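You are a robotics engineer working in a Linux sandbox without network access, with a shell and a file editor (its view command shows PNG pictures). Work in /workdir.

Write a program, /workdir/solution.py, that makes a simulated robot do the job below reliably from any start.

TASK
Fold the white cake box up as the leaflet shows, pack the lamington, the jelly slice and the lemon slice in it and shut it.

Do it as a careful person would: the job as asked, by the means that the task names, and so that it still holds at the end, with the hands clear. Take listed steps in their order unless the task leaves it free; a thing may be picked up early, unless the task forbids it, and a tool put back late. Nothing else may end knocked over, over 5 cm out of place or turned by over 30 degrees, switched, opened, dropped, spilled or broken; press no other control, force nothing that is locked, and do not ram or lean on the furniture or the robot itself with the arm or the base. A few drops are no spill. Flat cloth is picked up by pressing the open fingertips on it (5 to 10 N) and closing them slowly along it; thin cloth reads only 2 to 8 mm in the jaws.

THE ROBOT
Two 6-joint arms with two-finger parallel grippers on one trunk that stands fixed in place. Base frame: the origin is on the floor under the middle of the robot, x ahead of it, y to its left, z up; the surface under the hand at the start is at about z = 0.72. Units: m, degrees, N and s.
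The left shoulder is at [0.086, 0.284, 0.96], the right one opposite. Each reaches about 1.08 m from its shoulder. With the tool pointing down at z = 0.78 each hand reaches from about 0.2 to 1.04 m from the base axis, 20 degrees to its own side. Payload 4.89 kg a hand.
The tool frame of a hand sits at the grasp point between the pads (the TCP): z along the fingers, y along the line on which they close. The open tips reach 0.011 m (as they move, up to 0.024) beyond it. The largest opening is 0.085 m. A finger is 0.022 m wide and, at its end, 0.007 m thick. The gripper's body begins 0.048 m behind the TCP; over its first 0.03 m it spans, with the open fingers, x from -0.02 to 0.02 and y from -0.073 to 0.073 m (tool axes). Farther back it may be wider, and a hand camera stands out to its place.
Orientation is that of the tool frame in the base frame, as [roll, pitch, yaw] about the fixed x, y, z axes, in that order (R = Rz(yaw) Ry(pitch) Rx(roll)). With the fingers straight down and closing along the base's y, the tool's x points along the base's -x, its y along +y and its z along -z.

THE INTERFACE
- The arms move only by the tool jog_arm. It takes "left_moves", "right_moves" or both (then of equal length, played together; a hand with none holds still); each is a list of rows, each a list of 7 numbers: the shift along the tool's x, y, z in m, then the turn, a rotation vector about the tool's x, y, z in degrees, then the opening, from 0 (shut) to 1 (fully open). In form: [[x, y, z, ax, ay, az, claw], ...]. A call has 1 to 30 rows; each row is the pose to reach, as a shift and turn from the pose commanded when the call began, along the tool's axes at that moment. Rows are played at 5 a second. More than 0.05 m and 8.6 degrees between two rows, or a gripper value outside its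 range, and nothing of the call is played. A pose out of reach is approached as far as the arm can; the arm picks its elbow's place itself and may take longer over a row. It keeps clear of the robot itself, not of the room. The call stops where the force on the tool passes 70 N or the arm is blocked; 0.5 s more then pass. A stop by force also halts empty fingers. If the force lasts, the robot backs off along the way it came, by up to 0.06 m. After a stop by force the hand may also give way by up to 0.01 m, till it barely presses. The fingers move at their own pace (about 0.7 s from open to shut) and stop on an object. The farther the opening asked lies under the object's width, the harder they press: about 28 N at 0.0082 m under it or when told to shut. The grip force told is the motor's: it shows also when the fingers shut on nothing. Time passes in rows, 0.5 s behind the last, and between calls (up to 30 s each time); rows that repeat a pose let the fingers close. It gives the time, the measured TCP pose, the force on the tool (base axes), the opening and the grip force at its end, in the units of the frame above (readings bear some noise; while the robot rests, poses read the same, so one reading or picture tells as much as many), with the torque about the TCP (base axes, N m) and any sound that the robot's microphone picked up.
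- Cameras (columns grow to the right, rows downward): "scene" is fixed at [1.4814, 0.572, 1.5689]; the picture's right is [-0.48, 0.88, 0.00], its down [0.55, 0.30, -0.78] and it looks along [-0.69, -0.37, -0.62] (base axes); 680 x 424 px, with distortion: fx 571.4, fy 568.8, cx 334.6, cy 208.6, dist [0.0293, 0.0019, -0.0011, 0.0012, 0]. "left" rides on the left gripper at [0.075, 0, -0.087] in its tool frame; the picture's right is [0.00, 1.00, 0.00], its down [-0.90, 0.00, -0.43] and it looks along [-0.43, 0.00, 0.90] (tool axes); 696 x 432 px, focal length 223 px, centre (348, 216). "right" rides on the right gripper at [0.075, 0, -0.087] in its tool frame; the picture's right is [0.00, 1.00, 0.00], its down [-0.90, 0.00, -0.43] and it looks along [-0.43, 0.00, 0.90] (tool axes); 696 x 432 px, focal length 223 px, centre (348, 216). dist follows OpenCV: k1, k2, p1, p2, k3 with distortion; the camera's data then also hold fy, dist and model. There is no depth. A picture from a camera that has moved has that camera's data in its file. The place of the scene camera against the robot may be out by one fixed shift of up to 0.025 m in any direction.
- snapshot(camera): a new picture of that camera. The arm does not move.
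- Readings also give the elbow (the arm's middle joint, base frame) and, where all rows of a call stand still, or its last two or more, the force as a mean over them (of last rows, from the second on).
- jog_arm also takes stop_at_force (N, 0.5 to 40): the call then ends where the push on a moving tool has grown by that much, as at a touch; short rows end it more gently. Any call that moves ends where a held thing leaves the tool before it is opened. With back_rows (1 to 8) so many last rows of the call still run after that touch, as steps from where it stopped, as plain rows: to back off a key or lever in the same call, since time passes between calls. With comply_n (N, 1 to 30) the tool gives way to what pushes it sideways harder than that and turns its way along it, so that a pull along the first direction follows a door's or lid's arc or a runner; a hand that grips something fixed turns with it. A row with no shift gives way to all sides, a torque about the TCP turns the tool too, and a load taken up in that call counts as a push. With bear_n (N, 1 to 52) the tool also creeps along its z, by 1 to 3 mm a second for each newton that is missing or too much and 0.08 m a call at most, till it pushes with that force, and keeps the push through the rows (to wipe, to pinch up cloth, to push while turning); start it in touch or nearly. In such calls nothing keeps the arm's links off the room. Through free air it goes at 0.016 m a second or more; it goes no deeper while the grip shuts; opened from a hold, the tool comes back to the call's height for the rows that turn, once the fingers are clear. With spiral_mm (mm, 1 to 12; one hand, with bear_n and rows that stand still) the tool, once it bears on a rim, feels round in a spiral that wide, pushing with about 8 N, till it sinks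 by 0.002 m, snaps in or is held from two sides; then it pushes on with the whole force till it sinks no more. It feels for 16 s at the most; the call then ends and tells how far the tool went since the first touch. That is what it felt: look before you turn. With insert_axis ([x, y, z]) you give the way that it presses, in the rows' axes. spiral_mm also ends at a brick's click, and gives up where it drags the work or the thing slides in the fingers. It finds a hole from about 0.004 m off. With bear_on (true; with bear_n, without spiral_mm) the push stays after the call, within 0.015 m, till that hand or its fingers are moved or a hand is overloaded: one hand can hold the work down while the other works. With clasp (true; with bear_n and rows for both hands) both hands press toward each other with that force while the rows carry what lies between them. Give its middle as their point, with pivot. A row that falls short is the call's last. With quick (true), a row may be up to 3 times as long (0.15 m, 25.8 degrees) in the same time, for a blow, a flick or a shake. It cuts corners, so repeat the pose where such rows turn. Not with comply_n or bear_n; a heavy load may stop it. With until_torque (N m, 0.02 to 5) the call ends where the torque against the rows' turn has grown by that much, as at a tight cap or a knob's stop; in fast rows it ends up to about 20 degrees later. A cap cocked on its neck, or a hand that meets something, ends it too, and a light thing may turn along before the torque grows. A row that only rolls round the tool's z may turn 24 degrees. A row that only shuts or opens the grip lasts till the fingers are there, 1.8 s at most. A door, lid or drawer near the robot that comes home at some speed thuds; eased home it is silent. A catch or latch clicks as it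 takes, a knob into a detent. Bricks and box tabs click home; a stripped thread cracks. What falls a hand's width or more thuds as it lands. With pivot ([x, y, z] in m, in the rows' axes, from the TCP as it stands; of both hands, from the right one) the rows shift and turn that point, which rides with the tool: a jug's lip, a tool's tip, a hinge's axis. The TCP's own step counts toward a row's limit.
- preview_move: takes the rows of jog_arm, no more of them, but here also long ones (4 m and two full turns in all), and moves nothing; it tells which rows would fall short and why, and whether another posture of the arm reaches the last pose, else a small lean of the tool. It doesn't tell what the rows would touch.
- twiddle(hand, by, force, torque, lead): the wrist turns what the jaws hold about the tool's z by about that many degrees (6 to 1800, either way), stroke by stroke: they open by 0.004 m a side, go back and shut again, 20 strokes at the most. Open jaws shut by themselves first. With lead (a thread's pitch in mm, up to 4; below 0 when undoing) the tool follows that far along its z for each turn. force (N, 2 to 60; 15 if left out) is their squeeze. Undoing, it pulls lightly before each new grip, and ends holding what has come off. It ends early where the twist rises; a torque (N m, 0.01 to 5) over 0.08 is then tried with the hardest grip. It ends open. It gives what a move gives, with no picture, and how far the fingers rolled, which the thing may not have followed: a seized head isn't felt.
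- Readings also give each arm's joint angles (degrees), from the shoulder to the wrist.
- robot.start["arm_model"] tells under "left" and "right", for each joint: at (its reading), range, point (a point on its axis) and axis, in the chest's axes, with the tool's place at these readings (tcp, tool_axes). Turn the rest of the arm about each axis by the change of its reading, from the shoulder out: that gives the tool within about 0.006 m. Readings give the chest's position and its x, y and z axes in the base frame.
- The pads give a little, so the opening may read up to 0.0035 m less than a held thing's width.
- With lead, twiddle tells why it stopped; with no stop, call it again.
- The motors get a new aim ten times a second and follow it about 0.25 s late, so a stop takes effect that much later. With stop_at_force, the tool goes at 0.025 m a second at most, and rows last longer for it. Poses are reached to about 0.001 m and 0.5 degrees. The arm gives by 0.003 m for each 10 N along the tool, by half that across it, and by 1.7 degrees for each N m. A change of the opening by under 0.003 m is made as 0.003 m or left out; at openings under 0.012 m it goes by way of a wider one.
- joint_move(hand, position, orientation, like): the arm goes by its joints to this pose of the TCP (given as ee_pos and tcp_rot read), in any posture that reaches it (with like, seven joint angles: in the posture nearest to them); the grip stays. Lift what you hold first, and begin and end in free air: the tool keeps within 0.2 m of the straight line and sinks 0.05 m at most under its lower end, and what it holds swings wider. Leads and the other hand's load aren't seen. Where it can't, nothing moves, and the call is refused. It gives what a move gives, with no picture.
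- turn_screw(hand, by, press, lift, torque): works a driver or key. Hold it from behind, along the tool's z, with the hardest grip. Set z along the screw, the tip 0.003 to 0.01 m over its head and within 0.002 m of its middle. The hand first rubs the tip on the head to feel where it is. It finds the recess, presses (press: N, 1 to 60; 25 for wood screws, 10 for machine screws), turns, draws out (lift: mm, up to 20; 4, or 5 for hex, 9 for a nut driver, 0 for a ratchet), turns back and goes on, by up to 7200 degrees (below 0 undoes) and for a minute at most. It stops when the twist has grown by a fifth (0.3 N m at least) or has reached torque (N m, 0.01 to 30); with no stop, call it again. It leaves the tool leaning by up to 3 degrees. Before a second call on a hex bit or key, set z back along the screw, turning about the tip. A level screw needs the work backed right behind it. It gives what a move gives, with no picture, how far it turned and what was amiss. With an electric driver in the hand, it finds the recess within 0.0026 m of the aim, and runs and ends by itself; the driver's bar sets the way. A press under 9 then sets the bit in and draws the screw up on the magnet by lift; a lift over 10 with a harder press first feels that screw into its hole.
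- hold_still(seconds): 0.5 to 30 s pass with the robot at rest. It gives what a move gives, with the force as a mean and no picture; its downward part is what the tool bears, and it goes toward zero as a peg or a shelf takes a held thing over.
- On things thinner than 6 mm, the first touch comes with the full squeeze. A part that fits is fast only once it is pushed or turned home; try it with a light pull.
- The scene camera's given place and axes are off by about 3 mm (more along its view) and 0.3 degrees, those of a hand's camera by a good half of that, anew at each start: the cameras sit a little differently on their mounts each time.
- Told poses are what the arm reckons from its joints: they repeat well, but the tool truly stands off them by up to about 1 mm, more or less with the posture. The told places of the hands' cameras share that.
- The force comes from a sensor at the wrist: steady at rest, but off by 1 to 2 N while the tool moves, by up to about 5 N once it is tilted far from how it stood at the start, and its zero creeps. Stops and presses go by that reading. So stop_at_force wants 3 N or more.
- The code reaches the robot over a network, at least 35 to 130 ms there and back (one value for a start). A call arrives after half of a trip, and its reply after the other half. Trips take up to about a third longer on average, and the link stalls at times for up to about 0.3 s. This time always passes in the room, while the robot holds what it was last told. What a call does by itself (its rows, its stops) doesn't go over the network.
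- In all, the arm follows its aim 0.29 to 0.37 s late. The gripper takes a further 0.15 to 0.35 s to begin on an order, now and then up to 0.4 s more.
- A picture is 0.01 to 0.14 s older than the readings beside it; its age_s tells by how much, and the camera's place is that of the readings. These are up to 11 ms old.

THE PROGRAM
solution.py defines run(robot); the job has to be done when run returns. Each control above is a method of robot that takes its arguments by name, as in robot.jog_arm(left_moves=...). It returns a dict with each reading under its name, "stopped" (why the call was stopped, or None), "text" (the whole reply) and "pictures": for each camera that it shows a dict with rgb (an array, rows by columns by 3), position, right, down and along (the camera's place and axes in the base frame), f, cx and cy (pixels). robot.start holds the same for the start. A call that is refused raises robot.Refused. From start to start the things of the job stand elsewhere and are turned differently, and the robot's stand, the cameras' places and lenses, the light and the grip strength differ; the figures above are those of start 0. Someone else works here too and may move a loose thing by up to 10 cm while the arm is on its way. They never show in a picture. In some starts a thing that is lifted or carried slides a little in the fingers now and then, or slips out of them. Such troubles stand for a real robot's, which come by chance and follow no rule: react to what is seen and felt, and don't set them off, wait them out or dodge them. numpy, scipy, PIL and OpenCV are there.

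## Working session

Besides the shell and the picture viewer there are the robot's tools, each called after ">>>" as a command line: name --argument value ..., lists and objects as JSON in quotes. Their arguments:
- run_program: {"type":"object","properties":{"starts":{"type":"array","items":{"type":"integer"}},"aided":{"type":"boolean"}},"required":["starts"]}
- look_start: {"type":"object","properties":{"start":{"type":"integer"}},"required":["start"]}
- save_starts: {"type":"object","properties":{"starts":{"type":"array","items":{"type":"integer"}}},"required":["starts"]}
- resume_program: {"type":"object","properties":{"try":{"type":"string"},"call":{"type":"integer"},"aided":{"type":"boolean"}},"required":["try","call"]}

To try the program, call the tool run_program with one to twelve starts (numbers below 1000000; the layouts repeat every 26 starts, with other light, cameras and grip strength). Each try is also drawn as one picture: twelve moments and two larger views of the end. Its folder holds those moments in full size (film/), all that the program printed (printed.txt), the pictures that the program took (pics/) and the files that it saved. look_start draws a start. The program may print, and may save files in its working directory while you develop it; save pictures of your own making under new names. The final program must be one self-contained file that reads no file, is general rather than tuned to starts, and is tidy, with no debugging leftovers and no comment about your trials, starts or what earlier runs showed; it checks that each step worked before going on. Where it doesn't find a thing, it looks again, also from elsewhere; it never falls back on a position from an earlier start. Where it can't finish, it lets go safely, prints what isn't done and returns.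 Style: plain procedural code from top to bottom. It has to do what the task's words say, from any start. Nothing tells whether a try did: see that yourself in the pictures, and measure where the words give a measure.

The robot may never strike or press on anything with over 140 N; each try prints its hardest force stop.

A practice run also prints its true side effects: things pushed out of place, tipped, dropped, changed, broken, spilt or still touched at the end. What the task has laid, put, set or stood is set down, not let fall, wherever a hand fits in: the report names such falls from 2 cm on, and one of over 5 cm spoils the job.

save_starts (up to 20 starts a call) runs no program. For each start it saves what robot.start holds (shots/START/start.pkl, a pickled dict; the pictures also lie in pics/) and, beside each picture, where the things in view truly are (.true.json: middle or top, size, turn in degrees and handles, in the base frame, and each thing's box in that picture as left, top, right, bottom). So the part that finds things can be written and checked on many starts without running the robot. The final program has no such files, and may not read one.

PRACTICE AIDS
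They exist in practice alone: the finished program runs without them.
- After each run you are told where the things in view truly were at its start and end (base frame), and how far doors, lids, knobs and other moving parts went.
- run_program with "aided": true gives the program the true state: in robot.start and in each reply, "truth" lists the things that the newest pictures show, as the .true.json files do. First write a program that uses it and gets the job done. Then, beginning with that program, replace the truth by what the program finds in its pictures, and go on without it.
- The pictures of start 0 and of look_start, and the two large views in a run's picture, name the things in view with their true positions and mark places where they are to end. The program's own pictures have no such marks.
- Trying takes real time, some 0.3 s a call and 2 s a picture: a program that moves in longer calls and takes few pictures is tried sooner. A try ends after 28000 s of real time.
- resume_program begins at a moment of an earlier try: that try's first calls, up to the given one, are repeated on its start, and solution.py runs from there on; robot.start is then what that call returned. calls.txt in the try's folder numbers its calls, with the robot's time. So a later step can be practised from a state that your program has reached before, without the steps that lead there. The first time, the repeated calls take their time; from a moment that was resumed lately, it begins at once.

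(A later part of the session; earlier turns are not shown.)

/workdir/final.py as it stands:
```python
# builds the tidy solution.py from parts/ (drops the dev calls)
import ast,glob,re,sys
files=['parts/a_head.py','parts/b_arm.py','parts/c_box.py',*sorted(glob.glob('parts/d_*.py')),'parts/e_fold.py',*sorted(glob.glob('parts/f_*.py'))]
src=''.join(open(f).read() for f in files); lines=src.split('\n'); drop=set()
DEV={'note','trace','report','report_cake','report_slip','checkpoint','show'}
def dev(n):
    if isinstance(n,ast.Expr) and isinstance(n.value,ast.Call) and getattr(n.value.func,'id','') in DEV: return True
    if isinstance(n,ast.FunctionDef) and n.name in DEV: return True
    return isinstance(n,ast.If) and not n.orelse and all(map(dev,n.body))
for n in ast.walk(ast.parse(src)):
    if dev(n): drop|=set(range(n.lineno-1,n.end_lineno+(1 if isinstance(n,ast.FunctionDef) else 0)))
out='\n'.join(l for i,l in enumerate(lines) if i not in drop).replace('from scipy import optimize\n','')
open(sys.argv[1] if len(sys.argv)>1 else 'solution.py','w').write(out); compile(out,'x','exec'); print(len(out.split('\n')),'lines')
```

```bash
cd /workdir && python3 final.py && cmp solution.py tmp/final_v4.py && echo same; grep -n "#" solution.py | grep -v "# -----" | cut -c1-170; grep -n -i "open(\|pickle\|truth\|trial\|start [0-9]\|debug\|import " solution.py | cut -c1-120; grep -n "print(" solution.py | cut -c1-150
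```

```text
2107 lines
same
22:# The blank.
23:CARD = 3.0          # thickness
24:HALF_X = 86.5       # floor, middle to the creases of the front and back walls
25:HALF_Y = 81.5       # floor, middle to the creases of the sides
26:WALL = 53.0         # height of the walls
27:EAR_X = 83.0        # middle of a side to the crease of an ear
28:TOP = 6.8           # width of the front wall's top
29:INNER = 50.0        # inner wall without its tabs
34:NOSE_X = -HALF_X - WALL - LID   # crease of the flap in the flat blank
36:S = SimpleNamespace()   # what the program knows of the robot and the table
142:# Spheres (x, y, z, radius) in the tool frame: the fingers shut and open, then the rigid rest.
148:STAND = (184.0, 830.0)      # a hand keeps ahead of this x or over this z, to be clear of the beam that carries the arms
542:BLOOM = 0.45         # pixels by which a white face seems to outgrow its edge
758:        if folds.get("lid", 0) > 70:        # the dark gap round a shut lid shows better than the rims beside it
844:# Length, width and height of the blocks on the table.
848:# Down to which depth the sides of a block look like its top, and from which depth on they look unlike it.
850:# The leaflet leans back; in its frame x is the way that it faces.
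914:    ample, gap = (0.8, 8) if name == "lamington" else (0.35, 6)     # glare washes the colours out, but not the coconut
1001:# Poses (x, y, yaw, lean_x) of the left hand high over the table, which the right one mirrors; a second round if need be.
1004:# A hand's camera in the frame of its tool.
1349:JAW = 85.0          # the widest opening
1350:FINGER = 12.0       # thickness of a finger with the block behind its pad
1352:# Card springs back by about two fifths, so each crease is bent well past the angle that it is to keep.
1353:# For each panel: its width, the angle to bend it to, the seconds to keep it there, and where to hold the blank.
1486:# How the creases stand once the tabs hold the front together, and how they may stand if these do not.
1515:    # The tips go below the inner wall's end before they close, or they would hold its tabs down on the floor.
1546:        for k in range(0, len(pinch), 6):       # in short runs, so that the fingers keep pace with the wrist
1597:# How the creases stand once the lid is shut, and how they may stand if it is not.
1657:NOTCH = 3.1         # the least step that the fingers make
1658:GRIPS = CAKE_WIDTH - np.array([1.1, 1.9, 2.7, 3.5])     # gaps to try in turn; a deeper bite dents a cake
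1660:# The fingers need room beside each cake, so the first goes crosswise and the others side by side behind it.
1858:        confirmed = apart(planned, S.blocks[name][0]) < 8      # other views show it where this one could not
1886:            find_cake(name)     # if it shows nowhere else, it lies where the fingers were felt to let go of it
9:import itertools
10:import re
11:from types import SimpleNamespace
13:import cv2
14:import numpy as np
15:from scipy.spatial import cKDTree
16:from scipy.spatial.transform import Rotation
1834:        print(trouble)
1875:        print(f"{name}: {trouble}")
2055:        print(trouble)
2100:        print("The box is folded, packed and shut.")
2102:        print(f"Stopped: {trouble}. Not done: {', '.join(name for name in STEPS if not is_done(name))}.")
2106:        print(f"The hands are not clear: {trouble}.")
```

>>> run_program --starts '[157,158,160,164,148,149,150,151,178,153,154,155]'

```text
start 157: the program ran to its end; ended at 938 s after 425 calls; force stops 0; side effects: none; picture: runs/060_start157/film.png
truly, at the start (base frame, m): white cake box middle [0.637, 0.049, 0.721], turned 58.0 degrees; lamington middle [1.039, 0.031, 0.743], turned 155.0 degrees; white cake box inside top [0.635, 0.05, 0.723], turned 58.0 degrees; jelly slice middle [1.002, -0.035, 0.742], turned 148.0 degrees; lemon slice middle [0.966, -0.1, 0.742], turned 153.0 degrees; cake box leaflet middle [0.653, -0.267, 0.853], turned -173.0 degrees; white cake box left front ear middle [0.675, -0.102, 0.721], turned to -0.0 degrees (shut 90.0, open 0.0); white cake box right back ear middle [0.598, 0.2, 0.721], turned to 0.0 degrees (shut 90.0, open 0.0); white cake box right lid wing middle [0.498, 0.251, 0.721], turned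 to 0.0 degrees (shut 90.0, open 0.0); white cake box left side middle [0.58, -0.043, 0.721], turned to -0.0 degrees (shut 90.0, open 0.0); white cake box right side middle [0.694, 0.141, 0.721], turned to -0.0 degrees (shut 90.0, open 0.0); white cake box front wall middle [0.733, -0.011, 0.721], turned to -0.0 degrees (shut 90.0, open 0.0); white cake box wall top middle [0.758, -0.026, 0.721], turned to -0.0 degrees (shut 90.0, open 0.0); white cake box inner wall middle [0.783, -0.042, 0.721], turned to -0.0 degrees (shut 90.0, open 0.0); white cake box back wall middle [0.541, 0.109, 0.721], turned to -0.0 degrees (shut 90.0, open 0.0); white cake box lid middle [0.449, 0.166, 0.721], turned to 0.0 degrees (shut 90.0, open 0.0)
truly, at the end (base frame, m): white cake box middle [0.549, -0.005, 0.721], turned -5.0 degrees; lamington middle [0.516, -0.027, 0.736], turned -95.0 degrees; white cake box inside top [0.549, -0.004, 0.723], turned -5.0 degrees; jelly slice middle [0.579, -0.034, 0.735], turned -5.0 degrees; lemon slice middle [0.586, 0.026, 0.735], turned 175.0 degrees; cake box leaflet middle [0.653, -0.267, 0.853], turned -173.0 degrees; white cake box wall top middle [0.541, -0.089, 0.774], turned to 93.0 degrees (shut 90.0, open 0.0); white cake box front wall middle [0.54, -0.092, 0.748], turned to 89.5 degrees (shut 90.0, open 0.0); white cake box inner wall middle [0.541, -0.085, 0.748], turned to 87.5 degrees (shut 90.0, open 0.0); white cake box left back ear middle [0.504, 0.083, 0.748], turned to 89.6 degrees (shut 90.0, open 0.0); white cake box left front ear middle [0.488, -0.083, 0.748], turned to 89.6 degrees (shut 90.0, open 0.0); white cake box lid flap middle [0.541, -0.081, 0.748], turned to 84.6 degrees (shut 90.0, open 0.0); white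 cake box back wall middle [0.557, 0.082, 0.748], turned to 87.8 degrees (shut 90.0, open 0.0); white cake box right back ear middle [0.609, 0.073, 0.748], turned to 89.5 degrees (shut 90.0, open 0.0); white cake box lid middle [0.549, 0.001, 0.772], turned to 93.8 degrees (shut 90.0, open 0.0); white cake box left lid wing middle [0.473, 0.006, 0.751], turned to 92.8 degrees (shut 90.0, open 0.0)
truly, parts that move: white cake box left front ear turns from 90 (shut) to 0 (open) degrees: -0 at the start, -27.7 to 151.3 on the way, 89.6 at the end; white cake box right back ear turns from 90 (shut) to 0 (open) degrees: 0 at the start, -22.5 to 159.5 on the way, 89.5 at the end; white cake box right lid wing turns from 90 (shut) to 0 (open) degrees: 0 at the start, 0 to 160.3 on the way, 93 at the end; white cake box left side turns from 90 (shut) to 0 (open) degrees: -0 at the start, -0 to 146.2 on the way, 89.6 at the end; white cake box right side turns from 90 (shut) to 0 (open) degrees: -0 at the start, -0 to 144.4 on the way, 89.6 at the end; white cake box front wall turns from 90 (shut) to 0 (open) degrees: -0 at the start, -0 to 90.5 on the way, 89.5 at the end; white cake box wall top turns from 90 (shut) to 0 (open) degrees: -0 at the start, -0 to 141.7 on the way, 93 at the end; white cake box inner wall turns from 90 (shut) to 0 (open) degrees: -0 at the start, -0 to 106 on the way, 87.5 at the end
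The box is folded, packed and shut.

start 158: the program ran to its end; ended at 1027 s after 461 calls; force stops 0; side effects: none; picture: runs/060_start158/film.png
truly, at the start (base frame, m): white cake box middle [0.62, 0.078, 0.721], turned 103.0 degrees; lamington middle [0.948, 0.261, 0.743], turned 172.0 degrees; white cake box inside top [0.619, 0.078, 0.723], turned 103.0 degrees; jelly slice middle [0.933, 0.187, 0.742], turned 165.0 degrees; lemon slice middle [0.917, 0.114, 0.742], turned 170.0 degrees; cake box leaflet middle [0.623, -0.217, 0.853], turned -170.0 degrees; white cake box left back ear middle [0.536, -0.053, 0.721], turned to 0.0 degrees (shut 90.0, open 0.0); white cake box left lid wing middle [0.424, -0.069, 0.721], turned to 0.0 degrees (shut 90.0, open 0.0); white cake box left side middle [0.645, -0.027, 0.721], turned to -0.0 degrees (shut 90.0, open 0.0); white cake box right side middle [0.595, 0.183, 0.721], turned to -0.0 degrees (shut 90.0, open 0.0); white cake box right front ear middle [0.705, 0.209, 0.721], turned to -0.0 degrees (shut 90.0, open 0.0); white cake box back wall middle [0.51, 0.052, 0.721], turned to -0.0 degrees (shut 90.0, open 0.0); white cake box lid middle [0.405, 0.027, 0.721], turned to 0.0 degrees (shut 90.0, open 0.0); white cake box right back ear middle [0.486, 0.157, 0.721], turned to 0.0 degrees (shut 90.0, open 0.0); white cake box left front ear middle [0.755, -0.001, 0.721], turned to -0.0 degrees (shut 90.0, open 0.0); white cake box lid flap middle [0.304, 0.003, 0.721], turned to 0.0 degrees (shut 90.0, open 0.0)
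truly, at the end (base frame, m): white cake box inside top [0.55, 0.0, 0.723], turned 103.0 degrees; cake box leaflet middle [0.623, -0.217, 0.853], turned -170.0 degrees; white cake box right side middle [0.533, 0.079, 0.748], turned to 89.6 degrees (shut 90.0, open 0.0); white cake box right lid wing middle [0.53, 0.073, 0.752], turned to 93.0 degrees (shut 90.0, open 0.0); white cake box left lid wing middle [0.565, -0.075, 0.752], turned to 92.0 degrees (shut 90.0, open 0.0); white cake box left side middle [0.57, -0.08, 0.748], turned to 89.5 degrees (shut 90.0, open 0.0); white cake box left back ear middle [0.482, -0.07, 0.748], turned to 89.5 degrees (shut 90.0, open 0.0); white cake box lid middle [0.545, -0.002, 0.772], turned to 93.5 degrees (shut 90.0, open 0.0); white cake box wall top middle [0.633, 0.019, 0.775], turned to 87.8 degrees (shut 90.0, open 0.0); white cake box back wall middle [0.466, -0.02, 0.748], turned to 88.0 degrees (shut 90.0, open 0.0); white cake box left front ear middle [0.645, -0.032, 0.748], turned to 89.6 degrees (shut 90.0, open 0.0); white cake box lid flap middle [0.625, 0.017, 0.748], turned to 85.8 degrees (shut 90.0, open 0.0); white cake box inner wall middle [0.629, 0.018, 0.749], turned to 91.9 degrees (shut 90.0, open 0.0); white cake box front wall middle [0.636, 0.02, 0.748], turned to 89.5 degrees (shut 90.0, open 0.0); dusting cloth middle [0.822, -0.512, 0.773], its own corners [[0.719, -0.405, 0.774], [0.713, -0.609, 0.773], [0.919, -0.616, 0.773], [0.925, -0.411, 0.774]], 100% lying open
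truly, parts that move: white cake box left back ear turns from 90 (shut) to 0 (open) degrees: 0 at the start, -23.4 to 157.4 on the way, 89.5 at the end; white cake box left lid wing turns from 90 (shut) to 0 (open) degrees: 0 at the start, 0 to 158.7 on the way, 92 at the end; white cake box left side turns from 90 (shut) to 0 (open) degrees: -0 at the start, -0 to 144.7 on the way, 89.5 at the end; white cake box right side turns from 90 (shut) to 0 (open) degrees: -0 at the start, -0 to 146 on the way, 89.6 at the end; white cake box right front ear turns from 90 (shut) to 0 (open) degrees: -0 at the start, -27 to 152.6 on the way, 89.6 at the end; white cake box back wall turns from 90 (shut) to 0 (open) degrees: -0 at the start, -0.1 to 88 on the way, 88 at the end; white cake box lid turns from 90 (shut) to 0 (open) degrees: 0 at the start, -0.5 to 93.5 on the way, 93.5 at the end; white cake box right back ear turns from 90 (shut) to 0 (open) degrees: 0 at the start, -27 to 159.4 on the way, 89.5 at the end
The box is folded, packed and shut.

start 160: the program ran to its end; ended at 968 s after 442 calls; force stops 0; side effects: none; picture: runs/060_start160/film.png
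truly, at the start (base frame, m): white cake box middle [0.721, 0.145, 0.721], turned 16.0 degrees; lamington middle [0.987, 0.142, 0.743], turned 28.0 degrees; white cake box inside top [0.721, 0.146, 0.723], turned 16.0 degrees; jelly slice middle [0.957, 0.211, 0.742], turned 21.0 degrees; lemon slice middle [0.927, 0.279, 0.742], turned 26.0 degrees; cake box leaflet middle [0.659, -0.255, 0.853], turned -180.0 degrees; white cake box left lid wing middle [0.566, 0.334, 0.721], turned to 0.0 degrees (shut 90.0, open 0.0); white cake box lid middle [0.66, 0.357, 0.721], turned to 0.0 degrees (shut 90.0, open 0.0); white cake box lid flap middle [0.632, 0.457, 0.721], turned to -0.0 degrees (shut 90.0, open 0.0); white cake box back wall middle [0.69, 0.254, 0.721], turned to -0.0 degrees (shut 90.0, open 0.0); white cake box left back ear middle [0.586, 0.223, 0.721], turned to 0.0 degrees (shut 90.0, open 0.0); white cake box right lid wing middle [0.753, 0.388, 0.721], turned to 0.0 degrees (shut 90.0, open 0.0); white cake box left front ear middle [0.648, 0.007, 0.721], turned to -0.0 degrees (shut 90.0, open 0.0); white cake box right back ear middle [0.794, 0.283, 0.721], turned to 0.0 degrees (shut 90.0, open 0.0); white cake box inner wall middle [0.769, -0.021, 0.721], turned to -0.0 degrees (shut 90.0, open 0.0); white cake box wall top middle [0.761, 0.007, 0.721], turned to -0.0 degrees (shut 90.0, open 0.0)
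truly, at the end (base frame, m): white cake box middle [0.613, 0.002, 0.721], turned 74.0 degrees; jelly slice middle [0.635, -0.036, 0.735], turned 164.0 degrees; lemon slice middle [0.653, 0.025, 0.735], turned 164.0 degrees; cake box leaflet middle [0.659, -0.255, 0.853], turned -180.0 degrees; white cake box right back ear middle [0.547, 0.075, 0.748], turned to 89.5 degrees (shut 90.0, open 0.0); white cake box left side middle [0.591, -0.077, 0.748], turned to 89.5 degrees (shut 90.0, open 0.0); white cake box left lid wing middle [0.588, -0.07, 0.752], turned to 92.8 degrees (shut 90.0, open 0.0); white cake box right lid wing middle [0.629, 0.076, 0.752], turned to 92.6 degrees (shut 90.0, open 0.0); white cake box right side middle [0.635, 0.08, 0.748], turned to 89.5 degrees (shut 90.0, open 0.0); white cake box left back ear middle [0.518, -0.026, 0.748], turned to 89.5 degrees (shut 90.0, open 0.0); white cake box back wall middle [0.529, 0.025, 0.748], turned to 87.7 degrees (shut 90.0, open 0.0); white cake box lid middle [0.606, 0.004, 0.772], turned to 93.7 degrees (shut 90.0, open 0.0); dusting cloth middle [0.822, -0.512, 0.773], its own corners [[0.719, -0.405, 0.774], [0.713, -0.609, 0.773], [0.919, -0.616, 0.773], [0.925, -0.411, 0.774]], 100% lying open; white cake box wall top middle [0.693, -0.021, 0.774], turned to 92.4 degrees (shut 90.0, open 0.0)
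truly, parts that move: white cake box left lid wing turns from 90 (shut) to 0 (open) degrees: 0 at the start, 0 to 160 on the way, 92.8 at the end; white cake box lid turns from 90 (shut) to 0 (open) degrees: 0 at the start, -0.4 to 93.7 on the way, 93.7 at the end; white cake box lid flap turns from 90 (shut) to 0 (open) degrees: -0 at the start, -0 to 115.6 on the way, 84.8 at the end; white cake box back wall turns from 90 (shut) to 0 (open) degrees: -0 at the start, -0.1 to 90.5 on the way, 87.7 at the end; white cake box left back ear turns from 90 (shut) to 0 (open) degrees: 0 at the start, -27.1 to 161.6 on the way, 89.5 at the end; white cake box right lid wing turns from 90 (shut) to 0 (open) degrees: 0 at the start, 0 to 159.6 on the way, 92.6 at the end; white cake box left front ear turns from 90 (shut) to 0 (open) degrees: -0 at the start, -27.1 to 152 on the way, 89.6 at the end; white cake box right back ear turns from 90 (shut) to 0 (open) degrees: 0 at the start, -25.4 to 154 on the way, 89.5 at the end
The box is folded, packed and shut.

start 164: the program ran to its end; ended at 1023 s after 426 calls; force stops 0; side effects: none; picture: runs/060_start164/film.png
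truly, at the start (base frame, m): white cake box middle [0.685, 0.086, 0.721], turned 5.0 degrees; lamington middle [0.995, 0.187, 0.743], turned 51.0 degrees; white cake box inside top [0.685, 0.088, 0.723], turned 5.0 degrees; jelly slice middle [0.94, 0.238, 0.742], turned 44.0 degrees; lemon slice middle [0.885, 0.29, 0.742], turned 49.0 degrees; cake box leaflet middle [0.658, -0.242, 0.853], turned -177.0 degrees; white cake box left lid wing middle [0.568, 0.301, 0.721], turned to 0.0 degrees (shut 90.0, open 0.0); white cake box left front ear middle [0.588, -0.035, 0.721], turned to -0.0 degrees (shut 90.0, open 0.0); white cake box lid middle [0.666, 0.307, 0.721], turned to 0.0 degrees (shut 90.0, open 0.0); white cake box lid flap middle [0.657, 0.409, 0.721], turned to 0.0 degrees (shut 90.0, open 0.0); white cake box left back ear middle [0.568, 0.189, 0.721], turned to 0.0 degrees (shut 90.0, open 0.0); white cake box inner wall middle [0.701, -0.086, 0.721], turned to -0.0 degrees (shut 90.0, open 0.0); white cake box wall top middle [0.698, -0.057, 0.721], turned to -0.0 degrees (shut 90.0, open 0.0); white cake box front wall middle [0.695, -0.027, 0.721], turned to -0.0 degrees (shut 90.0, open 0.0); white cake box left side middle [0.578, 0.077, 0.721], turned to -0.0 degrees (shut 90.0, open 0.0); white cake box back wall middle [0.676, 0.199, 0.721], turned to -0.0 degrees (shut 90.0, open 0.0)
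truly, at the end (base frame, m): white cake box inside top [0.55, 0.002, 0.723], turned -27.0 degrees; cake box leaflet middle [0.658, -0.238, 0.853], turned -177.0 degrees; white cake box wall top middle [0.511, -0.074, 0.774], turned to 92.9 degrees (shut 90.0, open 0.0); white cake box front wall middle [0.509, -0.077, 0.748], turned to 89.5 degrees (shut 90.0, open 0.0); white cake box inner wall middle [0.512, -0.071, 0.748], turned to 87.5 degrees (shut 90.0, open 0.0); white cake box back wall middle [0.589, 0.078, 0.748], turned to 87.7 degrees (shut 90.0, open 0.0); white cake box lid flap middle [0.514, -0.067, 0.749], turned to 84.8 degrees (shut 90.0, open 0.0); white cake box left lid wing middle [0.483, 0.038, 0.752], turned to 92.3 degrees (shut 90.0, open 0.0); white cake box left side middle [0.476, 0.037, 0.748], turned to 89.6 degrees (shut 90.0, open 0.0); white cake box lid middle [0.552, 0.007, 0.773], turned to 93.7 degrees (shut 90.0, open 0.0); white cake box right side middle [0.622, -0.037, 0.748], turned to 89.6 degrees (shut 90.0, open 0.0); white cake box right lid wing middle [0.619, -0.031, 0.752], turned to 91.8 degrees (shut 90.0, open 0.0); dusting cloth middle [0.822, -0.512, 0.773], its own corners [[0.719, -0.405, 0.774], [0.713, -0.609, 0.773], [0.919, -0.616, 0.773], [0.925, -0.411, 0.774]], 100% lying open
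truly, parts that move: white cake box left lid wing turns from 90 (shut) to 0 (open) degrees: 0 at the start, 0 to 159.1 on the way, 92.3 at the end; white cake box left front ear turns from 90 (shut) to 0 (open) degrees: -0 at the start, -26.1 to 150.8 on the way, 89.6 at the end; white cake box lid turns from 90 (shut) to 0 (open) degrees: 0 at the start, -0.5 to 93.7 on the way, 93.7 at the end; white cake box lid flap turns from 90 (shut) to 0 (open) degrees: 0 at the start, 0 to 118.1 on the way, 84.8 at the end; white cake box left back ear turns from 90 (shut) to 0 (open) degrees: 0 at the start, -26.1 to 160.5 on the way, 89.5 at the end; white cake box inner wall turns from 90 (shut) to 0 (open) degrees: -0 at the start, -0 to 108.7 on the way, 87.5 at the end; white cake box wall top turns from 90 (shut) to 0 (open) degrees: -0 at the start, -0 to 146.1 on the way, 92.9 at the end; white cake box front wall turns from 90 (shut) to 0 (open) degrees: -0 at the start, -0 to 90.5 on the way, 89.5 at the end
The box is folded, packed and shut.

start 148: the program ran to its end; ended at 967 s after 434 calls; force stops 0; side effects: none; picture: runs/060_start148/film.png
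truly, at the start (base frame, m): white cake box middle [0.866, -0.181, 0.721], turned 156.0 degrees; lamington middle [0.832, 0.238, 0.743], turned 167.0 degrees; white cake box inside top [0.866, -0.182, 0.723], turned 156.0 degrees; jelly slice middle [0.811, 0.167, 0.742], turned 160.0 degrees; lemon slice middle [0.789, 0.095, 0.742], turned 165.0 degrees; small serving board middle [0.811, 0.167, 0.725], turned 163.0 degrees; white cake box right back ear middle [0.722, -0.239, 0.721], turned to 0.0 degrees (shut 90.0, open 0.0); white cake box right lid wing middle [0.686, -0.346, 0.721], turned to 0.0 degrees (shut 90.0, open 0.0); white cake box right side middle [0.768, -0.137, 0.721], turned to -0.0 degrees (shut 90.0, open 0.0); white cake box back wall middle [0.82, -0.284, 0.721], turned to -0.0 degrees (shut 90.0, open 0.0); white cake box right front ear middle [0.814, -0.034, 0.721], turned to -0.0 degrees (shut 90.0, open 0.0); white cake box lid middle [0.776, -0.383, 0.721], turned to 0.0 degrees (shut 90.0, open 0.0)
truly, at the end (base frame, m): white cake box middle [0.613, 0.0, 0.721], turned -10.0 degrees; lamington middle [0.636, -0.033, 0.736], turned -10.0 degrees; white cake box inside top [0.613, 0.002, 0.723], turned -10.0 degrees; jelly slice middle [0.649, 0.031, 0.735], turned -100.0 degrees; lemon slice middle [0.59, 0.041, 0.735], turned -99.0 degrees; white cake box wall top middle [0.599, -0.082, 0.774], turned to 92.5 degrees (shut 90.0, open 0.0); white cake box left back ear middle [0.575, 0.091, 0.748], turned to 89.5 degrees (shut 90.0, open 0.0); white cake box front wall middle [0.599, -0.085, 0.748], turned to 89.5 degrees (shut 90.0, open 0.0); white cake box left front ear middle [0.548, -0.073, 0.748], turned to 89.6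 degrees (shut 90.0, open 0.0); white cake box inner wall middle [0.6, -0.079, 0.748], turned to 88.0 degrees (shut 90.0, open 0.0); white cake box back wall middle [0.628, 0.087, 0.748], turned to 87.7 degrees (shut 90.0, open 0.0); white cake box lid flap middle [0.6, -0.074, 0.748], turned to 84.7 degrees (shut 90.0, open 0.0); white cake box right back ear middle [0.678, 0.074, 0.748], turned to 89.5 degrees (shut 90.0, open 0.0); white cake box left lid wing middle [0.538, 0.017, 0.752], turned to 91.7 degrees (shut 90.0, open 0.0); white cake box lid middle [0.614, 0.007, 0.772], turned to 93.7 degrees (shut 90.0, open 0.0); white cake box left side middle [0.532, 0.014, 0.748], turned to 89.6 degrees (shut 90.0, open 0.0)
truly, parts that move: white cake box right back ear turns from 90 (shut) to 0 (open) degrees: 0 at the start, -23.9 to 156.1 on the way, 89.5 at the end; white cake box right lid wing turns from 90 (shut) to 0 (open) degrees: 0 at the start, 0 to 158.2 on the way, 91.8 at the end; white cake box right side turns from 90 (shut) to 0 (open) degrees: -0 at the start, -0 to 144.9 on the way, 89.9 at the end; white cake box back wall turns from 90 (shut) to 0 (open) degrees: -0 at the start, -0.2 to 87.7 on the way, 87.7 at the end; white cake box right front ear turns from 90 (shut) to 0 (open) degrees: -0 at the start, -23.9 to 153.5 on the way, 89.6 at the end; white cake box lid turns from 90 (shut) to 0 (open) degrees: 0 at the start, -0.3 to 93.7 on the way, 93.7 at the end; white cake box lid flap turns from 90 (shut) to 0 (open) degrees: 0 at the start, 0 to 115.7 on the way, 84.7 at the end; white cake box left lid wing turns from 90 (shut) to 0 (open) degrees: 0 at the start, 0 to 158.1 on the way, 91.7 at the end
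The box is folded, packed and shut.

start 149: the program ran to its end; ended at 921 s after 417 calls; force stops 0; side effects: none; picture: runs/060_start149/film.png
truly, at the start (base frame, m): white cake box middle [0.765, -0.241, 0.721], turned 135.0 degrees; lamington middle [0.863, 0.081, 0.743], turned -17.0 degrees; white cake box inside top [0.764, -0.242, 0.723], turned 135.0 degrees; jelly slice middle [0.89, 0.151, 0.742], turned -24.0 degrees; lemon slice middle [0.917, 0.221, 0.742], turned -19.0 degrees; white cake box right back ear middle [0.609, -0.244, 0.721], turned to 0.0 degrees (shut 90.0, open 0.0); white cake box back wall middle [0.685, -0.321, 0.721], turned to -0.0 degrees (shut 90.0, open 0.0); white cake box right lid wing middle [0.537, -0.331, 0.721], turned to 0.0 degrees (shut 90.0, open 0.0); white cake box right side middle [0.689, -0.164, 0.721], turned to -0.0 degrees (shut 90.0, open 0.0); white cake box lid middle [0.609, -0.397, 0.721], turned to 0.0 degrees (shut 90.0, open 0.0); white cake box left back ear middle [0.762, -0.397, 0.721], turned to 0.0 degrees (shut 90.0, open 0.0); white cake box left lid wing middle [0.675, -0.469, 0.721], turned to 0.0 degrees (shut 90.0, open 0.0); white cake box left side middle [0.842, -0.318, 0.721], turned to -0.0 degrees (shut 90.0, open 0.0); white cake box lid flap middle [0.536, -0.47, 0.721], turned to 0.0 degrees (shut 90.0, open 0.0); white cake box right front ear middle [0.769, -0.085, 0.721], turned to -0.0 degrees (shut 90.0, open 0.0); white cake box front wall middle [0.846, -0.161, 0.721], turned to -0.0 degrees (shut 90.0, open 0.0)
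truly, at the end (base frame, m): white cake box middle [0.616, -0.042, 0.721], turned -164.0 degrees; lamington middle [0.589, -0.055, 0.736], turned 106.0 degrees; white cake box inside top [0.616, -0.044, 0.723], turned -164.0 degrees; jelly slice middle [0.658, -0.067, 0.735], turned -163.0 degrees; lemon slice middle [0.642, -0.006, 0.735], turned 16.0 degrees; white cake box right back ear middle [0.589, -0.137, 0.748], turned to 89.5 degrees (shut 90.0, open 0.0); white cake box back wall middle [0.641, -0.126, 0.748], turned to 87.7 degrees (shut 90.0, open 0.0); white cake box right lid wing middle [0.544, -0.068, 0.752], turned to 90.8 degrees (shut 90.0, open 0.0); white cake box right side middle [0.538, -0.065, 0.748], turned to 89.5 degrees (shut 90.0, open 0.0); white cake box lid middle [0.618, -0.049, 0.773], turned to 93.2 degrees (shut 90.0, open 0.0); white cake box wall top middle [0.592, 0.038, 0.775], turned to 85.7 degrees (shut 90.0, open 0.0); white cake box front wall middle [0.591, 0.041, 0.748], turned to 89.5 degrees (shut 90.0, open 0.0); white cake box inner wall middle [0.593, 0.035, 0.749], turned to 94.8 degrees (shut 90.0, open 0.0)
truly, parts that move: white cake box right back ear turns from 90 (shut) to 0 (open) degrees: 0 at the start, -24.2 to 159.2 on the way, 89.5 at the end; white cake box back wall turns from 90 (shut) to 0 (open) degrees: -0 at the start, -0.1 to 88.4 on the way, 87.7 at the end; white cake box right lid wing turns from 90 (shut) to 0 (open) degrees: 0 at the start, 0 to 157.4 on the way, 90.8 at the end; white cake box right side turns from 90 (shut) to 0 (open) degrees: -0 at the start, -0 to 145 on the way, 89.5 at the end; white cake box lid turns from 90 (shut) to 0 (open) degrees: 0 at the start, -0.2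 to 93.3 on the way, 93.2 at the end; white cake box left back ear turns from 90 (shut) to 0 (open) degrees: 0 at the start, -22.8 to 158.7 on the way, 89.5 at the end; white cake box left lid wing turns from 90 (shut) to 0 (open) degrees: 0 at the start, 0 to 156.1 on the way, 90.1 at the end; white cake box left side turns from 90 (shut) to 0 (open) degrees: -0 at the start, -0 to 144.5 on the way, 89.5 at the end
The box is folded, packed and shut.

start 150: the program ran to its end; ended at 931 s after 441 calls; force stops 0; side effects: none; picture: runs/060_start150/film.png
truly, at the start (base frame, m): white cake box middle [0.582, 0.028, 0.721], turned 23.0 degrees; lamington middle [0.963, 0.08, 0.743], turned 133.0 degrees; white cake box inside top [0.581, 0.03, 0.723], turned 23.0 degrees; jelly slice middle [0.905, 0.032, 0.742], turned 126.0 degrees; lemon slice middle [0.847, -0.016, 0.742], turned 131.0 degrees; cake box leaflet middle [0.769, -0.249, 0.853], turned -164.0 degrees; white cake box right lid wing middle [0.582, 0.273, 0.721], turned to 0.0 degrees (shut 90.0, open 0.0); white cake box lid middle [0.494, 0.231, 0.721], turned to 0.0 degrees (shut 90.0, open 0.0); white cake box inner wall middle [0.65, -0.13, 0.721], turned to -0.0 degrees (shut 90.0, open 0.0); white cake box lid flap middle [0.453, 0.326, 0.721], turned to 0.0 degrees (shut 90.0, open 0.0); white cake box wall top middle [0.639, -0.103, 0.721], turned to -0.0 degrees (shut 90.0, open 0.0); white cake box left front ear middle [0.527, -0.118, 0.721], turned to -0.0 degrees (shut 90.0, open 0.0); white cake box front wall middle [0.627, -0.076, 0.721], turned to -0.0 degrees (shut 90.0, open 0.0); white cake box right back ear middle [0.636, 0.174, 0.721],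 turned to 0.0 degrees (shut 90.0, open 0.0); white cake box back wall middle [0.537, 0.132, 0.721], turned to -0.0 degrees (shut 90.0, open 0.0); white cake box left lid wing middle [0.403, 0.195, 0.721], turned to 0.0 degrees (shut 90.0, open 0.0)
truly, at the end (base frame, m): white cake box inside top [0.553, 0.039, 0.723], turned -23.0 degrees; cake box leaflet middle [0.769, -0.249, 0.853], turned -164.0 degrees; white cake box back wall middle [0.586, 0.118, 0.748], turned to 88.2 degrees (shut 90.0, open 0.0); white cake box left lid wing middle [0.483, 0.071, 0.751], turned to 92.6 degrees (shut 90.0, open 0.0); white cake box lid middle [0.555, 0.044, 0.772], turned to 93.8 degrees (shut 90.0, open 0.0); white cake box wall top middle [0.52, -0.039, 0.774], turned to 92.5 degrees (shut 90.0, open 0.0); white cake box left side middle [0.477, 0.069, 0.748], turned to 89.6 degrees (shut 90.0, open 0.0); white cake box front wall middle [0.519, -0.042, 0.748], turned to 89.5 degrees (shut 90.0, open 0.0); white cake box inner wall middle [0.521, -0.036, 0.748], turned to 88.0 degrees (shut 90.0, open 0.0); white cake box lid flap middle [0.523, -0.032, 0.747], turned to 84.6 degrees (shut 90.0, open 0.0); white cake box right lid wing middle [0.624, 0.012, 0.751], turned to 92.7 degrees (shut 90.0, open 0.0)
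truly, parts that move: white cake box right lid wing turns from 90 (shut) to 0 (open) degrees: 0 at the start, 0 to 160 on the way, 92.7 at the end; white cake box lid turns from 90 (shut) to 0 (open) degrees: 0 at the start, -0.5 to 93.8 on the way, 93.8 at the end; white cake box inner wall turns from 90 (shut) to 0 (open) degrees: -0 at the start, -0 to 108.6 on the way, 88 at the end; white cake box lid flap turns from 90 (shut) to 0 (open) degrees: 0 at the start, 0 to 119 on the way, 84.6 at the end; white cake box wall top turns from 90 (shut) to 0 (open) degrees: -0 at the start, -0 to 144.6 on the way, 92.5 at the end; white cake box left front ear turns from 90 (shut) to 0 (open) degrees: -0 at the start, -27.9 to 154.2 on the way, 89.6 at the end; white cake box front wall turns from 90 (shut) to 0 (open) degrees: -0 at the start, -0 to 90.5 on the way, 89.5 at the end; white cake box right back ear turns from 90 (shut) to 0 (open) degrees: 0 at the start, -23.2 to 158.7 on the way, 89.5 at the end
The box is folded, packed and shut.

start 151: the program ran to its end; ended at 935 s after 447 calls; force stops 0; side effects: none; picture: runs/060_start151/film.png
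truly, at the start (base frame, m): white cake box middle [0.7, -0.149, 0.721], turned 164.0 degrees; lamington middle [0.798, 0.177, 0.743], turned 36.0 degrees; white cake box inside top [0.699, -0.15, 0.723], turned 164.0 degrees; jelly slice middle [0.758, 0.241, 0.742], turned 29.0 degrees; lemon slice middle [0.719, 0.305, 0.742], turned 34.0 degrees; white cake box back wall middle [0.668, -0.257, 0.721], turned to -0.0 degrees (shut 90.0, open 0.0); white cake box left back ear middle [0.772, -0.287, 0.721], turned to 0.0 degrees (shut 90.0, open 0.0); white cake box left side middle [0.803, -0.179, 0.721], turned to -0.0 degrees (shut 90.0, open 0.0); white cake box right back ear middle [0.564, -0.226, 0.721], turned to 0.0 degrees (shut 90.0, open 0.0); white cake box right side middle [0.596, -0.118, 0.721], turned to -0.0 degrees (shut 90.0, open 0.0); white cake box lid middle [0.638, -0.361, 0.721], turned to 0.0 degrees (shut 90.0, open 0.0); white cake box front wall middle [0.731, -0.04, 0.721], turned to -0.0 degrees (shut 90.0, open 0.0); small serving board middle [0.758, 0.241, 0.725], turned 32.0 degrees; white cake box left lid wing middle [0.73, -0.392, 0.721], turned to 0.0 degrees (shut 90.0, open 0.0); white cake box right lid wing middle [0.543, -0.337, 0.721], turned to 0.0 degrees (shut 90.0, open 0.0); white cake box left front ear middle [0.835, -0.071, 0.721], turned to -0.0 degrees (shut 90.0, open 0.0)
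truly, at the end (base frame, m): white cake box middle [0.549, -0.002, 0.721], turned 165.0 degrees; white cake box inside top [0.549, -0.004, 0.723], turned 165.0 degrees; white cake box wall top middle [0.57, 0.078, 0.774], turned to 90.7 degrees (shut 90.0, open 0.0); white cake box back wall middle [0.526, -0.087, 0.748], turned to 87.7 degrees (shut 90.0, open 0.0); white cake box front wall middle [0.571, 0.081, 0.748], turned to 89.5 degrees (shut 90.0, open 0.0); white cake box inner wall middle [0.57, 0.075, 0.748], turned to 89.8 degrees (shut 90.0, open 0.0); small serving board middle [0.758, 0.241, 0.725], turned 32.0 degrees; white cake box lid middle [0.547, -0.009, 0.773], turned to 93.2 degrees (shut 90.0, open 0.0); white cake box right side middle [0.47, 0.019, 0.748], turned to 89.4 degrees (shut 90.0, open 0.0); white cake box right lid wing middle [0.474, 0.013, 0.753], turned to 91.7 degrees (shut 90.0, open 0.0); white cake box left lid wing middle [0.622, -0.026, 0.753], turned to 91.8 degrees (shut 90.0, open 0.0); white cake box left side middle [0.628, -0.023, 0.748], turned to 89.4 degrees (shut 90.0, open 0.0)
truly, parts that move: white cake box back wall turns from 90 (shut) to 0 (open) degrees: -0 at the start, -0.1 to 90.5 on the way, 87.7 at the end; white cake box left back ear turns from 90 (shut) to 0 (open) degrees: 0 at the start, -21.7 to 158.3 on the way, 89.5 at the end; white cake box left side turns from 90 (shut) to 0 (open) degrees: -0 at the start, -0 to 144.1 on the way, 89.4 at the end; white cake box right back ear turns from 90 (shut) to 0 (open) degrees: 0 at the start, -24.8 to 159.8 on the way, 89.5 at the end; white cake box right side turns from 90 (shut) to 0 (open) degrees: -0 at the start, -0 to 145.2 on the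 way, 89.4 at the end; white cake box lid turns from 90 (shut) to 0 (open) degrees: 0 at the start, -0.5 to 93.3 on the way, 93.2 at the end; white cake box front wall turns from 90 (shut) to 0 (open) degrees: -0 at the start, -0 to 90.8 on the way, 89.5 at the end; white cake box left lid wing turns from 90 (shut) to 0 (open) degrees: 0 at the start, 0 to 158.5 on the way, 91.8 at the end
The box is folded, packed and shut.

start 178: the program ran to its end; ended at 978 s after 452 calls; force stops 0; side effects: none; picture: runs/060_start178/film.png
truly, at the start (base frame, m): white cake box middle [0.609, -0.041, 0.721], turned 79.0 degrees; lamington middle [0.981, -0.174, 0.743], turned 169.0 degrees; white cake box inside top [0.608, -0.041, 0.723], turned 79.0 degrees; jelly slice middle [0.962, -0.246, 0.742], turned 162.0 degrees; lemon slice middle [0.943, -0.319, 0.742], turned 167.0 degrees; cake box leaflet middle [0.603, -0.359, 0.853], turned 178.0 degrees; white cake box right back ear middle [0.52, 0.087, 0.721], turned to 0.0 degrees (shut 90.0, open 0.0); white cake box right side middle [0.631, 0.065, 0.721], turned to -0.0 degrees (shut 90.0, open 0.0); white cake box back wall middle [0.498, -0.019, 0.721], turned to -0.0 degrees (shut 90.0, open 0.0); white cake box right lid wing middle [0.408, 0.099, 0.721], turned to 0.0 degrees (shut 90.0, open 0.0); white cake box lid middle [0.392, 0.002, 0.721], turned to 0.0 degrees (shut 90.0, open 0.0); white cake box right front ear middle [0.741, 0.042, 0.721], turned to -0.0 degrees (shut 90.0, open 0.0); dusting cloth middle [0.772, -0.662, 0.773], its own corners [[0.669, -0.555, 0.774], [0.663, -0.759, 0.773], [0.869, -0.766, 0.773], [0.875, -0.561, 0.774]], 100% lying open; white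 cake box front wall middle [0.72, -0.064, 0.721], turned to -0.0 degrees (shut 90.0, open 0.0); white cake box left back ear middle [0.478, -0.125, 0.721], turned to 0.0 degrees (shut 90.0, open 0.0); white cake box left side middle [0.588, -0.147, 0.721], turned to -0.0 degrees (shut 90.0, open 0.0)
truly, at the end (base frame, m): white cake box middle [0.553, -0.002, 0.721], turned 19.0 degrees; lamington middle [0.584, -0.021, 0.736], turned -161.0 degrees; white cake box inside top [0.552, 0.0, 0.723], turned 19.0 degrees; jelly slice middle [0.569, 0.042, 0.735], turned -72.0 degrees; lemon slice middle [0.513, 0.022, 0.735], turned 108.0 degrees; cake box leaflet middle [0.606, -0.353, 0.853], turned -180.0 degrees; white cake box wall top middle [0.579, -0.081, 0.774], turned to 93.0 degrees (shut 90.0, open 0.0); white cake box right back ear middle [0.576, 0.094, 0.748], turned to 89.5 degrees (shut 90.0, open 0.0); white cake box back wall middle [0.525, 0.081, 0.748], turned to 87.7 degrees (shut 90.0, open 0.0); white cake box front wall middle [0.58, -0.084, 0.748], turned to 89.5 degrees (shut 90.0, open 0.0); white cake box inner wall middle [0.578, -0.078, 0.748], turned to 86.8 degrees (shut 90.0, open 0.0); white cake box lid flap middle [0.577, -0.074, 0.75], turned to 85.9 degrees (shut 90.0, open 0.0); white cake box left back ear middle [0.476, 0.06, 0.748], turned to 89.5 degrees (shut 90.0, open 0.0); white cake box right front ear middle [0.629, -0.064, 0.748], turned to 89.6 degrees (shut 90.0, open 0.0); white cake box lid middle [0.55, 0.005, 0.773], turned to 93.3 degrees (shut 90.0, open 0.0); white cake box left side middle [0.475, -0.028, 0.748], turned to 89.6 degrees (shut 90.0, open 0.0)
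truly, parts that move: white cake box right back ear turns from 90 (shut) to 0 (open) degrees: 0 at the start, -27.3 to 159.7 on the way, 89.5 at the end; white cake box right side turns from 90 (shut) to 0 (open) degrees: -0 at the start, -0 to 146.1 on the way, 89.5 at the end; white cake box back wall turns from 90 (shut) to 0 (open) degrees: -0 at the start, -0.3 to 88.2 on the way, 87.7 at the end; white cake box right lid wing turns from 90 (shut) to 0 (open) degrees: 0 at the start, 0 to 159.5 on the way, 92.5 at the end; white cake box lid turns from 90 (shut) to 0 (open) degrees: 0 at the start, -0.7 to 93.3 on the way, 93.3 at the end; white cake box right front ear turns from 90 (shut) to 0 (open) degrees: -0 at the start, -27.3 to 151.4 on the way, 89.6 at the end; white cake box front wall turns from 90 (shut) to 0 (open) degrees: -0 at the start, -0 to 90.5 on the way, 89.5 at the end; white cake box left back ear turns from 90 (shut) to 0 (open) degrees: 0 at the start, -26.2 to 158.8 on the way, 89.5 at the end
The box is folded, packed and shut.

start 153: the program ran to its end; ended at 977 s after 449 calls; force stops 0; side effects: none; picture: runs/060_start153/film.png
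truly, at the start (base frame, m): white cake box middle [0.65, 0.108, 0.721], turned 122.0 degrees; lamington middle [0.969, 0.099, 0.743], turned -165.0 degrees; white cake box inside top [0.648, 0.107, 0.723], turned 122.0 degrees; jelly slice middle [0.984, 0.026, 0.742], turned -172.0 degrees; lemon slice middle [0.999, -0.048, 0.742], turned -167.0 degrees; cake box leaflet middle [0.638, -0.253, 0.853], turned 179.0 degrees; white cake box right front ear middle [0.688, 0.259, 0.721], turned to -0.0 degrees (shut 90.0, open 0.0); white cake box right side middle [0.592, 0.2, 0.721], turned to -0.0 degrees (shut 90.0, open 0.0); white cake box left lid wing middle [0.511, -0.094, 0.721], turned to 0.0 degrees (shut 90.0, open 0.0); white cake box inner wall middle [0.796, 0.2, 0.721], turned to -0.0 degrees (shut 90.0, open 0.0); white cake box wall top middle [0.771, 0.184, 0.721], turned to -0.0 degrees (shut 90.0, open 0.0); white cake box front wall middle [0.746, 0.168, 0.721], turned to -0.0 degrees (shut 90.0, open 0.0); white cake box left back ear middle [0.611, -0.043, 0.721], turned to 0.0 degrees (shut 90.0, open 0.0); white cake box lid middle [0.462, -0.009, 0.721], turned to 0.0 degrees (shut 90.0, open 0.0); white cake box lid flap middle [0.374, -0.064, 0.721], turned to 0.0 degrees (shut 90.0, open 0.0); white cake box back wall middle [0.554, 0.048, 0.721], turned to -0.0 degrees (shut 90.0, open 0.0)
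truly, at the end (base frame, m): white cake box inside top [0.552, -0.003, 0.723], turned -9.0 degrees; cake box leaflet middle [0.638, -0.253, 0.853], turned 179.0 degrees; white cake box wall top middle [0.538, -0.087, 0.774], turned to 92.6 degrees (shut 90.0, open 0.0); white cake box front wall middle [0.537, -0.09, 0.748], turned to 89.5 degrees (shut 90.0, open 0.0); white cake box inner wall middle [0.538, -0.084, 0.748], turned to 87.9 degrees (shut 90.0, open 0.0); white cake box lid flap middle [0.539, -0.079, 0.749], turned to 84.9 degrees (shut 90.0, open 0.0); white cake box back wall middle [0.566, 0.082, 0.748], turned to 87.7 degrees (shut 90.0, open 0.0); dusting cloth middle [0.772, -0.512, 0.773], its own corners [[0.669, -0.405, 0.774], [0.663, -0.609, 0.773], [0.869, -0.616, 0.773], [0.875, -0.411, 0.774]], 100% lying open; white cake box lid middle [0.553, 0.002, 0.773], turned to 93.6 degrees (shut 90.0, open 0.0); white cake box left lid wing middle [0.477, 0.012, 0.752], turned to 92.1 degrees (shut 90.0, open 0.0); white cake box left side middle [0.471, 0.009, 0.748], turned to 89.5 degrees (shut 90.0, open 0.0); white cake box right lid wing middle [0.627, -0.013, 0.752], turned to 93.1 degrees (shut 90.0, open 0.0); white cake box right side middle [0.632, -0.018, 0.748], turned to 89.5 degrees (shut 90.0, open 0.0)
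truly, parts that move: white cake box right front ear turns from 90 (shut) to 0 (open) degrees: -0 at the start, -27.9 to 151.3 on the way, 89.6 at the end; white cake box right side turns from 90 (shut) to 0 (open) degrees: -0 at the start, -0 to 146.3 on the way, 89.5 at the end; white cake box left lid wing turns from 90 (shut) to 0 (open) degrees: 0 at the start, 0 to 158.8 on the way, 92.1 at the end; white cake box inner wall turns from 90 (shut) to 0 (open) degrees: -0 at the start, -0 to 108.8 on the way, 87.9 at the end; white cake box wall top turns from 90 (shut) to 0 (open) degrees: -0 at the start, -0 to 151.2 on the way, 92.6 at the end; white cake box front wall turns from 90 (shut) to 0 (open) degrees: -0 at the start, -0 to 90.5 on the way, 89.5 at the end; white cake box left back ear turns from 90 (shut) to 0 (open) degrees: 0 at the start, -24.6 to 159 on the way, 89.5 at the end; white cake box lid turns from 90 (shut) to 0 (open) degrees: 0 at the start, -0.9 to 93.6 on the way, 93.6 at the end
The box is folded, packed and shut.

start 154: the program ran to its end; ended at 976 s after 428 calls; force stops 0; side effects: none; picture: runs/060_start154/film.png
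truly, at the start (base frame, m): white cake box middle [0.755, 0.082, 0.721], turned 70.0 degrees; lamington middle [1.022, 0.024, 0.743], turned -2.0 degrees; white cake box inside top [0.754, 0.083, 0.723], turned 70.0 degrees; jelly slice middle [1.03, 0.099, 0.742], turned -9.0 degrees; lemon slice middle [1.037, 0.174, 0.742], turned -4.0 degrees; cake box leaflet middle [0.793, -0.21, 0.853], turned 180.0 degrees; white cake box right back ear middle [0.686, 0.222, 0.721], turned to 0.0 degrees (shut 90.0, open 0.0); white cake box right lid wing middle [0.576, 0.25, 0.721], turned to 0.0 degrees (shut 90.0, open 0.0); white cake box left side middle [0.719, -0.02, 0.721], turned to -0.0 degrees (shut 90.0, open 0.0); white cake box left front ear middle [0.825, -0.058, 0.721], turned to -0.0 degrees (shut 90.0, open 0.0); white cake box right side middle [0.792, 0.184, 0.721], turned to -0.0 degrees (shut 90.0, open 0.0); white cake box left back ear middle [0.613, 0.018, 0.721], turned to 0.0 degrees (shut 90.0, open 0.0); white cake box lid middle [0.547, 0.156, 0.721], turned to 0.0 degrees (shut 90.0, open 0.0); white cake box back wall middle [0.649, 0.12, 0.721], turned to -0.0 degrees (shut 90.0, open 0.0); dusting cloth middle [0.922, -0.512, 0.773], its own corners [[0.819, -0.405, 0.774], [0.813, -0.609, 0.773], [1.019, -0.616, 0.773], [1.025, -0.411, 0.774]], 100% lying open; white cake box lid flap middle [0.45, 0.191, 0.721], turned to 0.0 degrees (shut 90.0, open 0.0)
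truly, at the end (base frame, m): white cake box inside top [0.52, 0.001, 0.723], turned 7.0 degrees; white cake box wall top middle [0.53, -0.083, 0.775], turned to 87.8 degrees (shut 90.0, open 0.0); white cake box front wall middle [0.531, -0.087, 0.748], turned to 89.5 degrees (shut 90.0, open 0.0); white cake box back wall middle [0.509, 0.086, 0.748], turned to 87.8 degrees (shut 90.0, open 0.0); cake box leaflet middle [0.794, -0.212, 0.853], turned -180.0 degrees; white cake box inner wall middle [0.53, -0.08, 0.749], turned to 91.4 degrees (shut 90.0, open 0.0); white cake box lid flap middle [0.529, -0.075, 0.748], turned to 85.9 degrees (shut 90.0, open 0.0); white cake box left back ear middle [0.458, 0.076, 0.748], turned to 89.5 degrees (shut 90.0, open 0.0); white cake box lid middle [0.519, 0.006, 0.772], turned to 93.9 degrees (shut 90.0, open 0.0); white cake box right lid wing middle [0.595, 0.013, 0.751], turned to 91.6 degrees (shut 90.0, open 0.0); white cake box left side middle [0.439, -0.011, 0.748], turned to 89.6 degrees (shut 90.0, open 0.0); white cake box left lid wing middle [0.444, -0.006, 0.751], turned to 92.1 degrees (shut 90.0, open 0.0); white cake box right side middle [0.601, 0.01, 0.748], turned to 89.9 degrees (shut 90.0, open 0.0)
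truly, parts that move: white cake box right back ear turns from 90 (shut) to 0 (open) degrees: 0 at the start, -23.1 to 156.9 on the way, 89.5 at the end; white cake box right lid wing turns from 90 (shut) to 0 (open) degrees: 0 at the start, 0 to 157.9 on the way, 91.6 at the end; white cake box left side turns from 90 (shut) to 0 (open) degrees: -0 at the start, -0 to 146.3 on the way, 89.6 at the end; white cake box left front ear turns from 90 (shut) to 0 (open) degrees: -0 at the start, -27.9 to 154.4 on the way, 89.6 at the end; white cake box right side turns from 90 (shut) to 0 (open) degrees: -0 at the start, -0 to 144.6 on the way, 89.9 at the end; white cake box left back ear turns from 90 (shut) to 0 (open) degrees: 0 at the start, -27.9 to 156.4 on the way, 89.5 at the end; white cake box lid turns from 90 (shut) to 0 (open) degrees: 0 at the start, -0.7 to 93.9 on the way, 93.9 at the end; white cake box back wall turns from 90 (shut) to 0 (open) degrees: -0 at the start, -0.1 to 87.8 on the way, 87.8 at the end
The box is folded, packed and shut.

start 155: the program ran to its end; ended at 910 s after 422 calls; force stops 0; side effects: none; picture: runs/060_start155/film.png
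truly, at the start (base frame, m): white cake box middle [0.503, 0.059, 0.721], turned 123.0 degrees; lamington middle [0.952, 0.093, 0.743], turned 49.0 degrees; white cake box inside top [0.501, 0.059, 0.723], turned 123.0 degrees; jelly slice middle [0.899, 0.146, 0.742], turned 42.0 degrees; lemon slice middle [0.845, 0.199, 0.742], turned 47.0 degrees; cake box leaflet middle [0.743, -0.255, 0.853], turned -170.0 degrees; white cake box left side middle [0.561, -0.031, 0.721], turned to -0.0 degrees (shut 90.0, open 0.0); white cake box left back ear middle [0.467, -0.092, 0.721], turned to 0.0 degrees (shut 90.0, open 0.0); white cake box left front ear middle [0.656, 0.03, 0.721], turned to -0.0 degrees (shut 90.0, open 0.0); white cake box right front ear middle [0.538, 0.211, 0.721], turned to -0.0 degrees (shut 90.0, open 0.0); white cake box back wall middle [0.407, -0.002, 0.721], turned to -0.0 degrees (shut 90.0, open 0.0); white cake box left lid wing middle [0.367, -0.145, 0.721], turned to 0.0 degrees (shut 90.0, open 0.0); white cake box front wall middle [0.598, 0.121, 0.721], turned to -0.0 degrees (shut 90.0, open 0.0); white cake box inner wall middle [0.647, 0.153, 0.721], turned to -0.0 degrees (shut 90.0, open 0.0); white cake box wall top middle [0.623, 0.137, 0.721], turned to -0.0 degrees (shut 90.0, open 0.0); white cake box lid middle [0.317, -0.061, 0.721], turned to 0.0 degrees (shut 90.0, open 0.0)
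truly, at the end (base frame, m): white cake box middle [0.642, 0.001, 0.721], turned 94.0 degrees; lamington middle [0.61, -0.001, 0.736], turned -86.0 degrees; white cake box inside top [0.64, 0.001, 0.723], turned 94.0 degrees; jelly slice middle [0.677, -0.027, 0.735], turned -176.0 degrees; lemon slice middle [0.673, 0.035, 0.735], turned -176.0 degrees; cake box leaflet middle [0.743, -0.255, 0.853], turned -170.0 degrees; white cake box right lid wing middle [0.633, 0.076, 0.753], turned to 92.9 degrees (shut 90.0, open 0.0); white cake box right side middle [0.636, 0.082, 0.748], turned to 89.8 degrees (shut 90.0, open 0.0); white cake box left back ear middle [0.562, -0.057, 0.748], turned to 89.5 degrees (shut 90.0, open 0.0); white cake box left lid wing middle [0.643, -0.075, 0.753], turned to 92.8 degrees (shut 90.0, open 0.0); white cake box left side middle [0.647, -0.081, 0.748], turned to 89.4 degrees (shut 90.0, open 0.0); white cake box back wall middle [0.554, -0.005, 0.748], turned to 87.9 degrees (shut 90.0, open 0.0); white cake box lid middle [0.635, 0.0, 0.773], turned to 93.0 degrees (shut 90.0, open 0.0)
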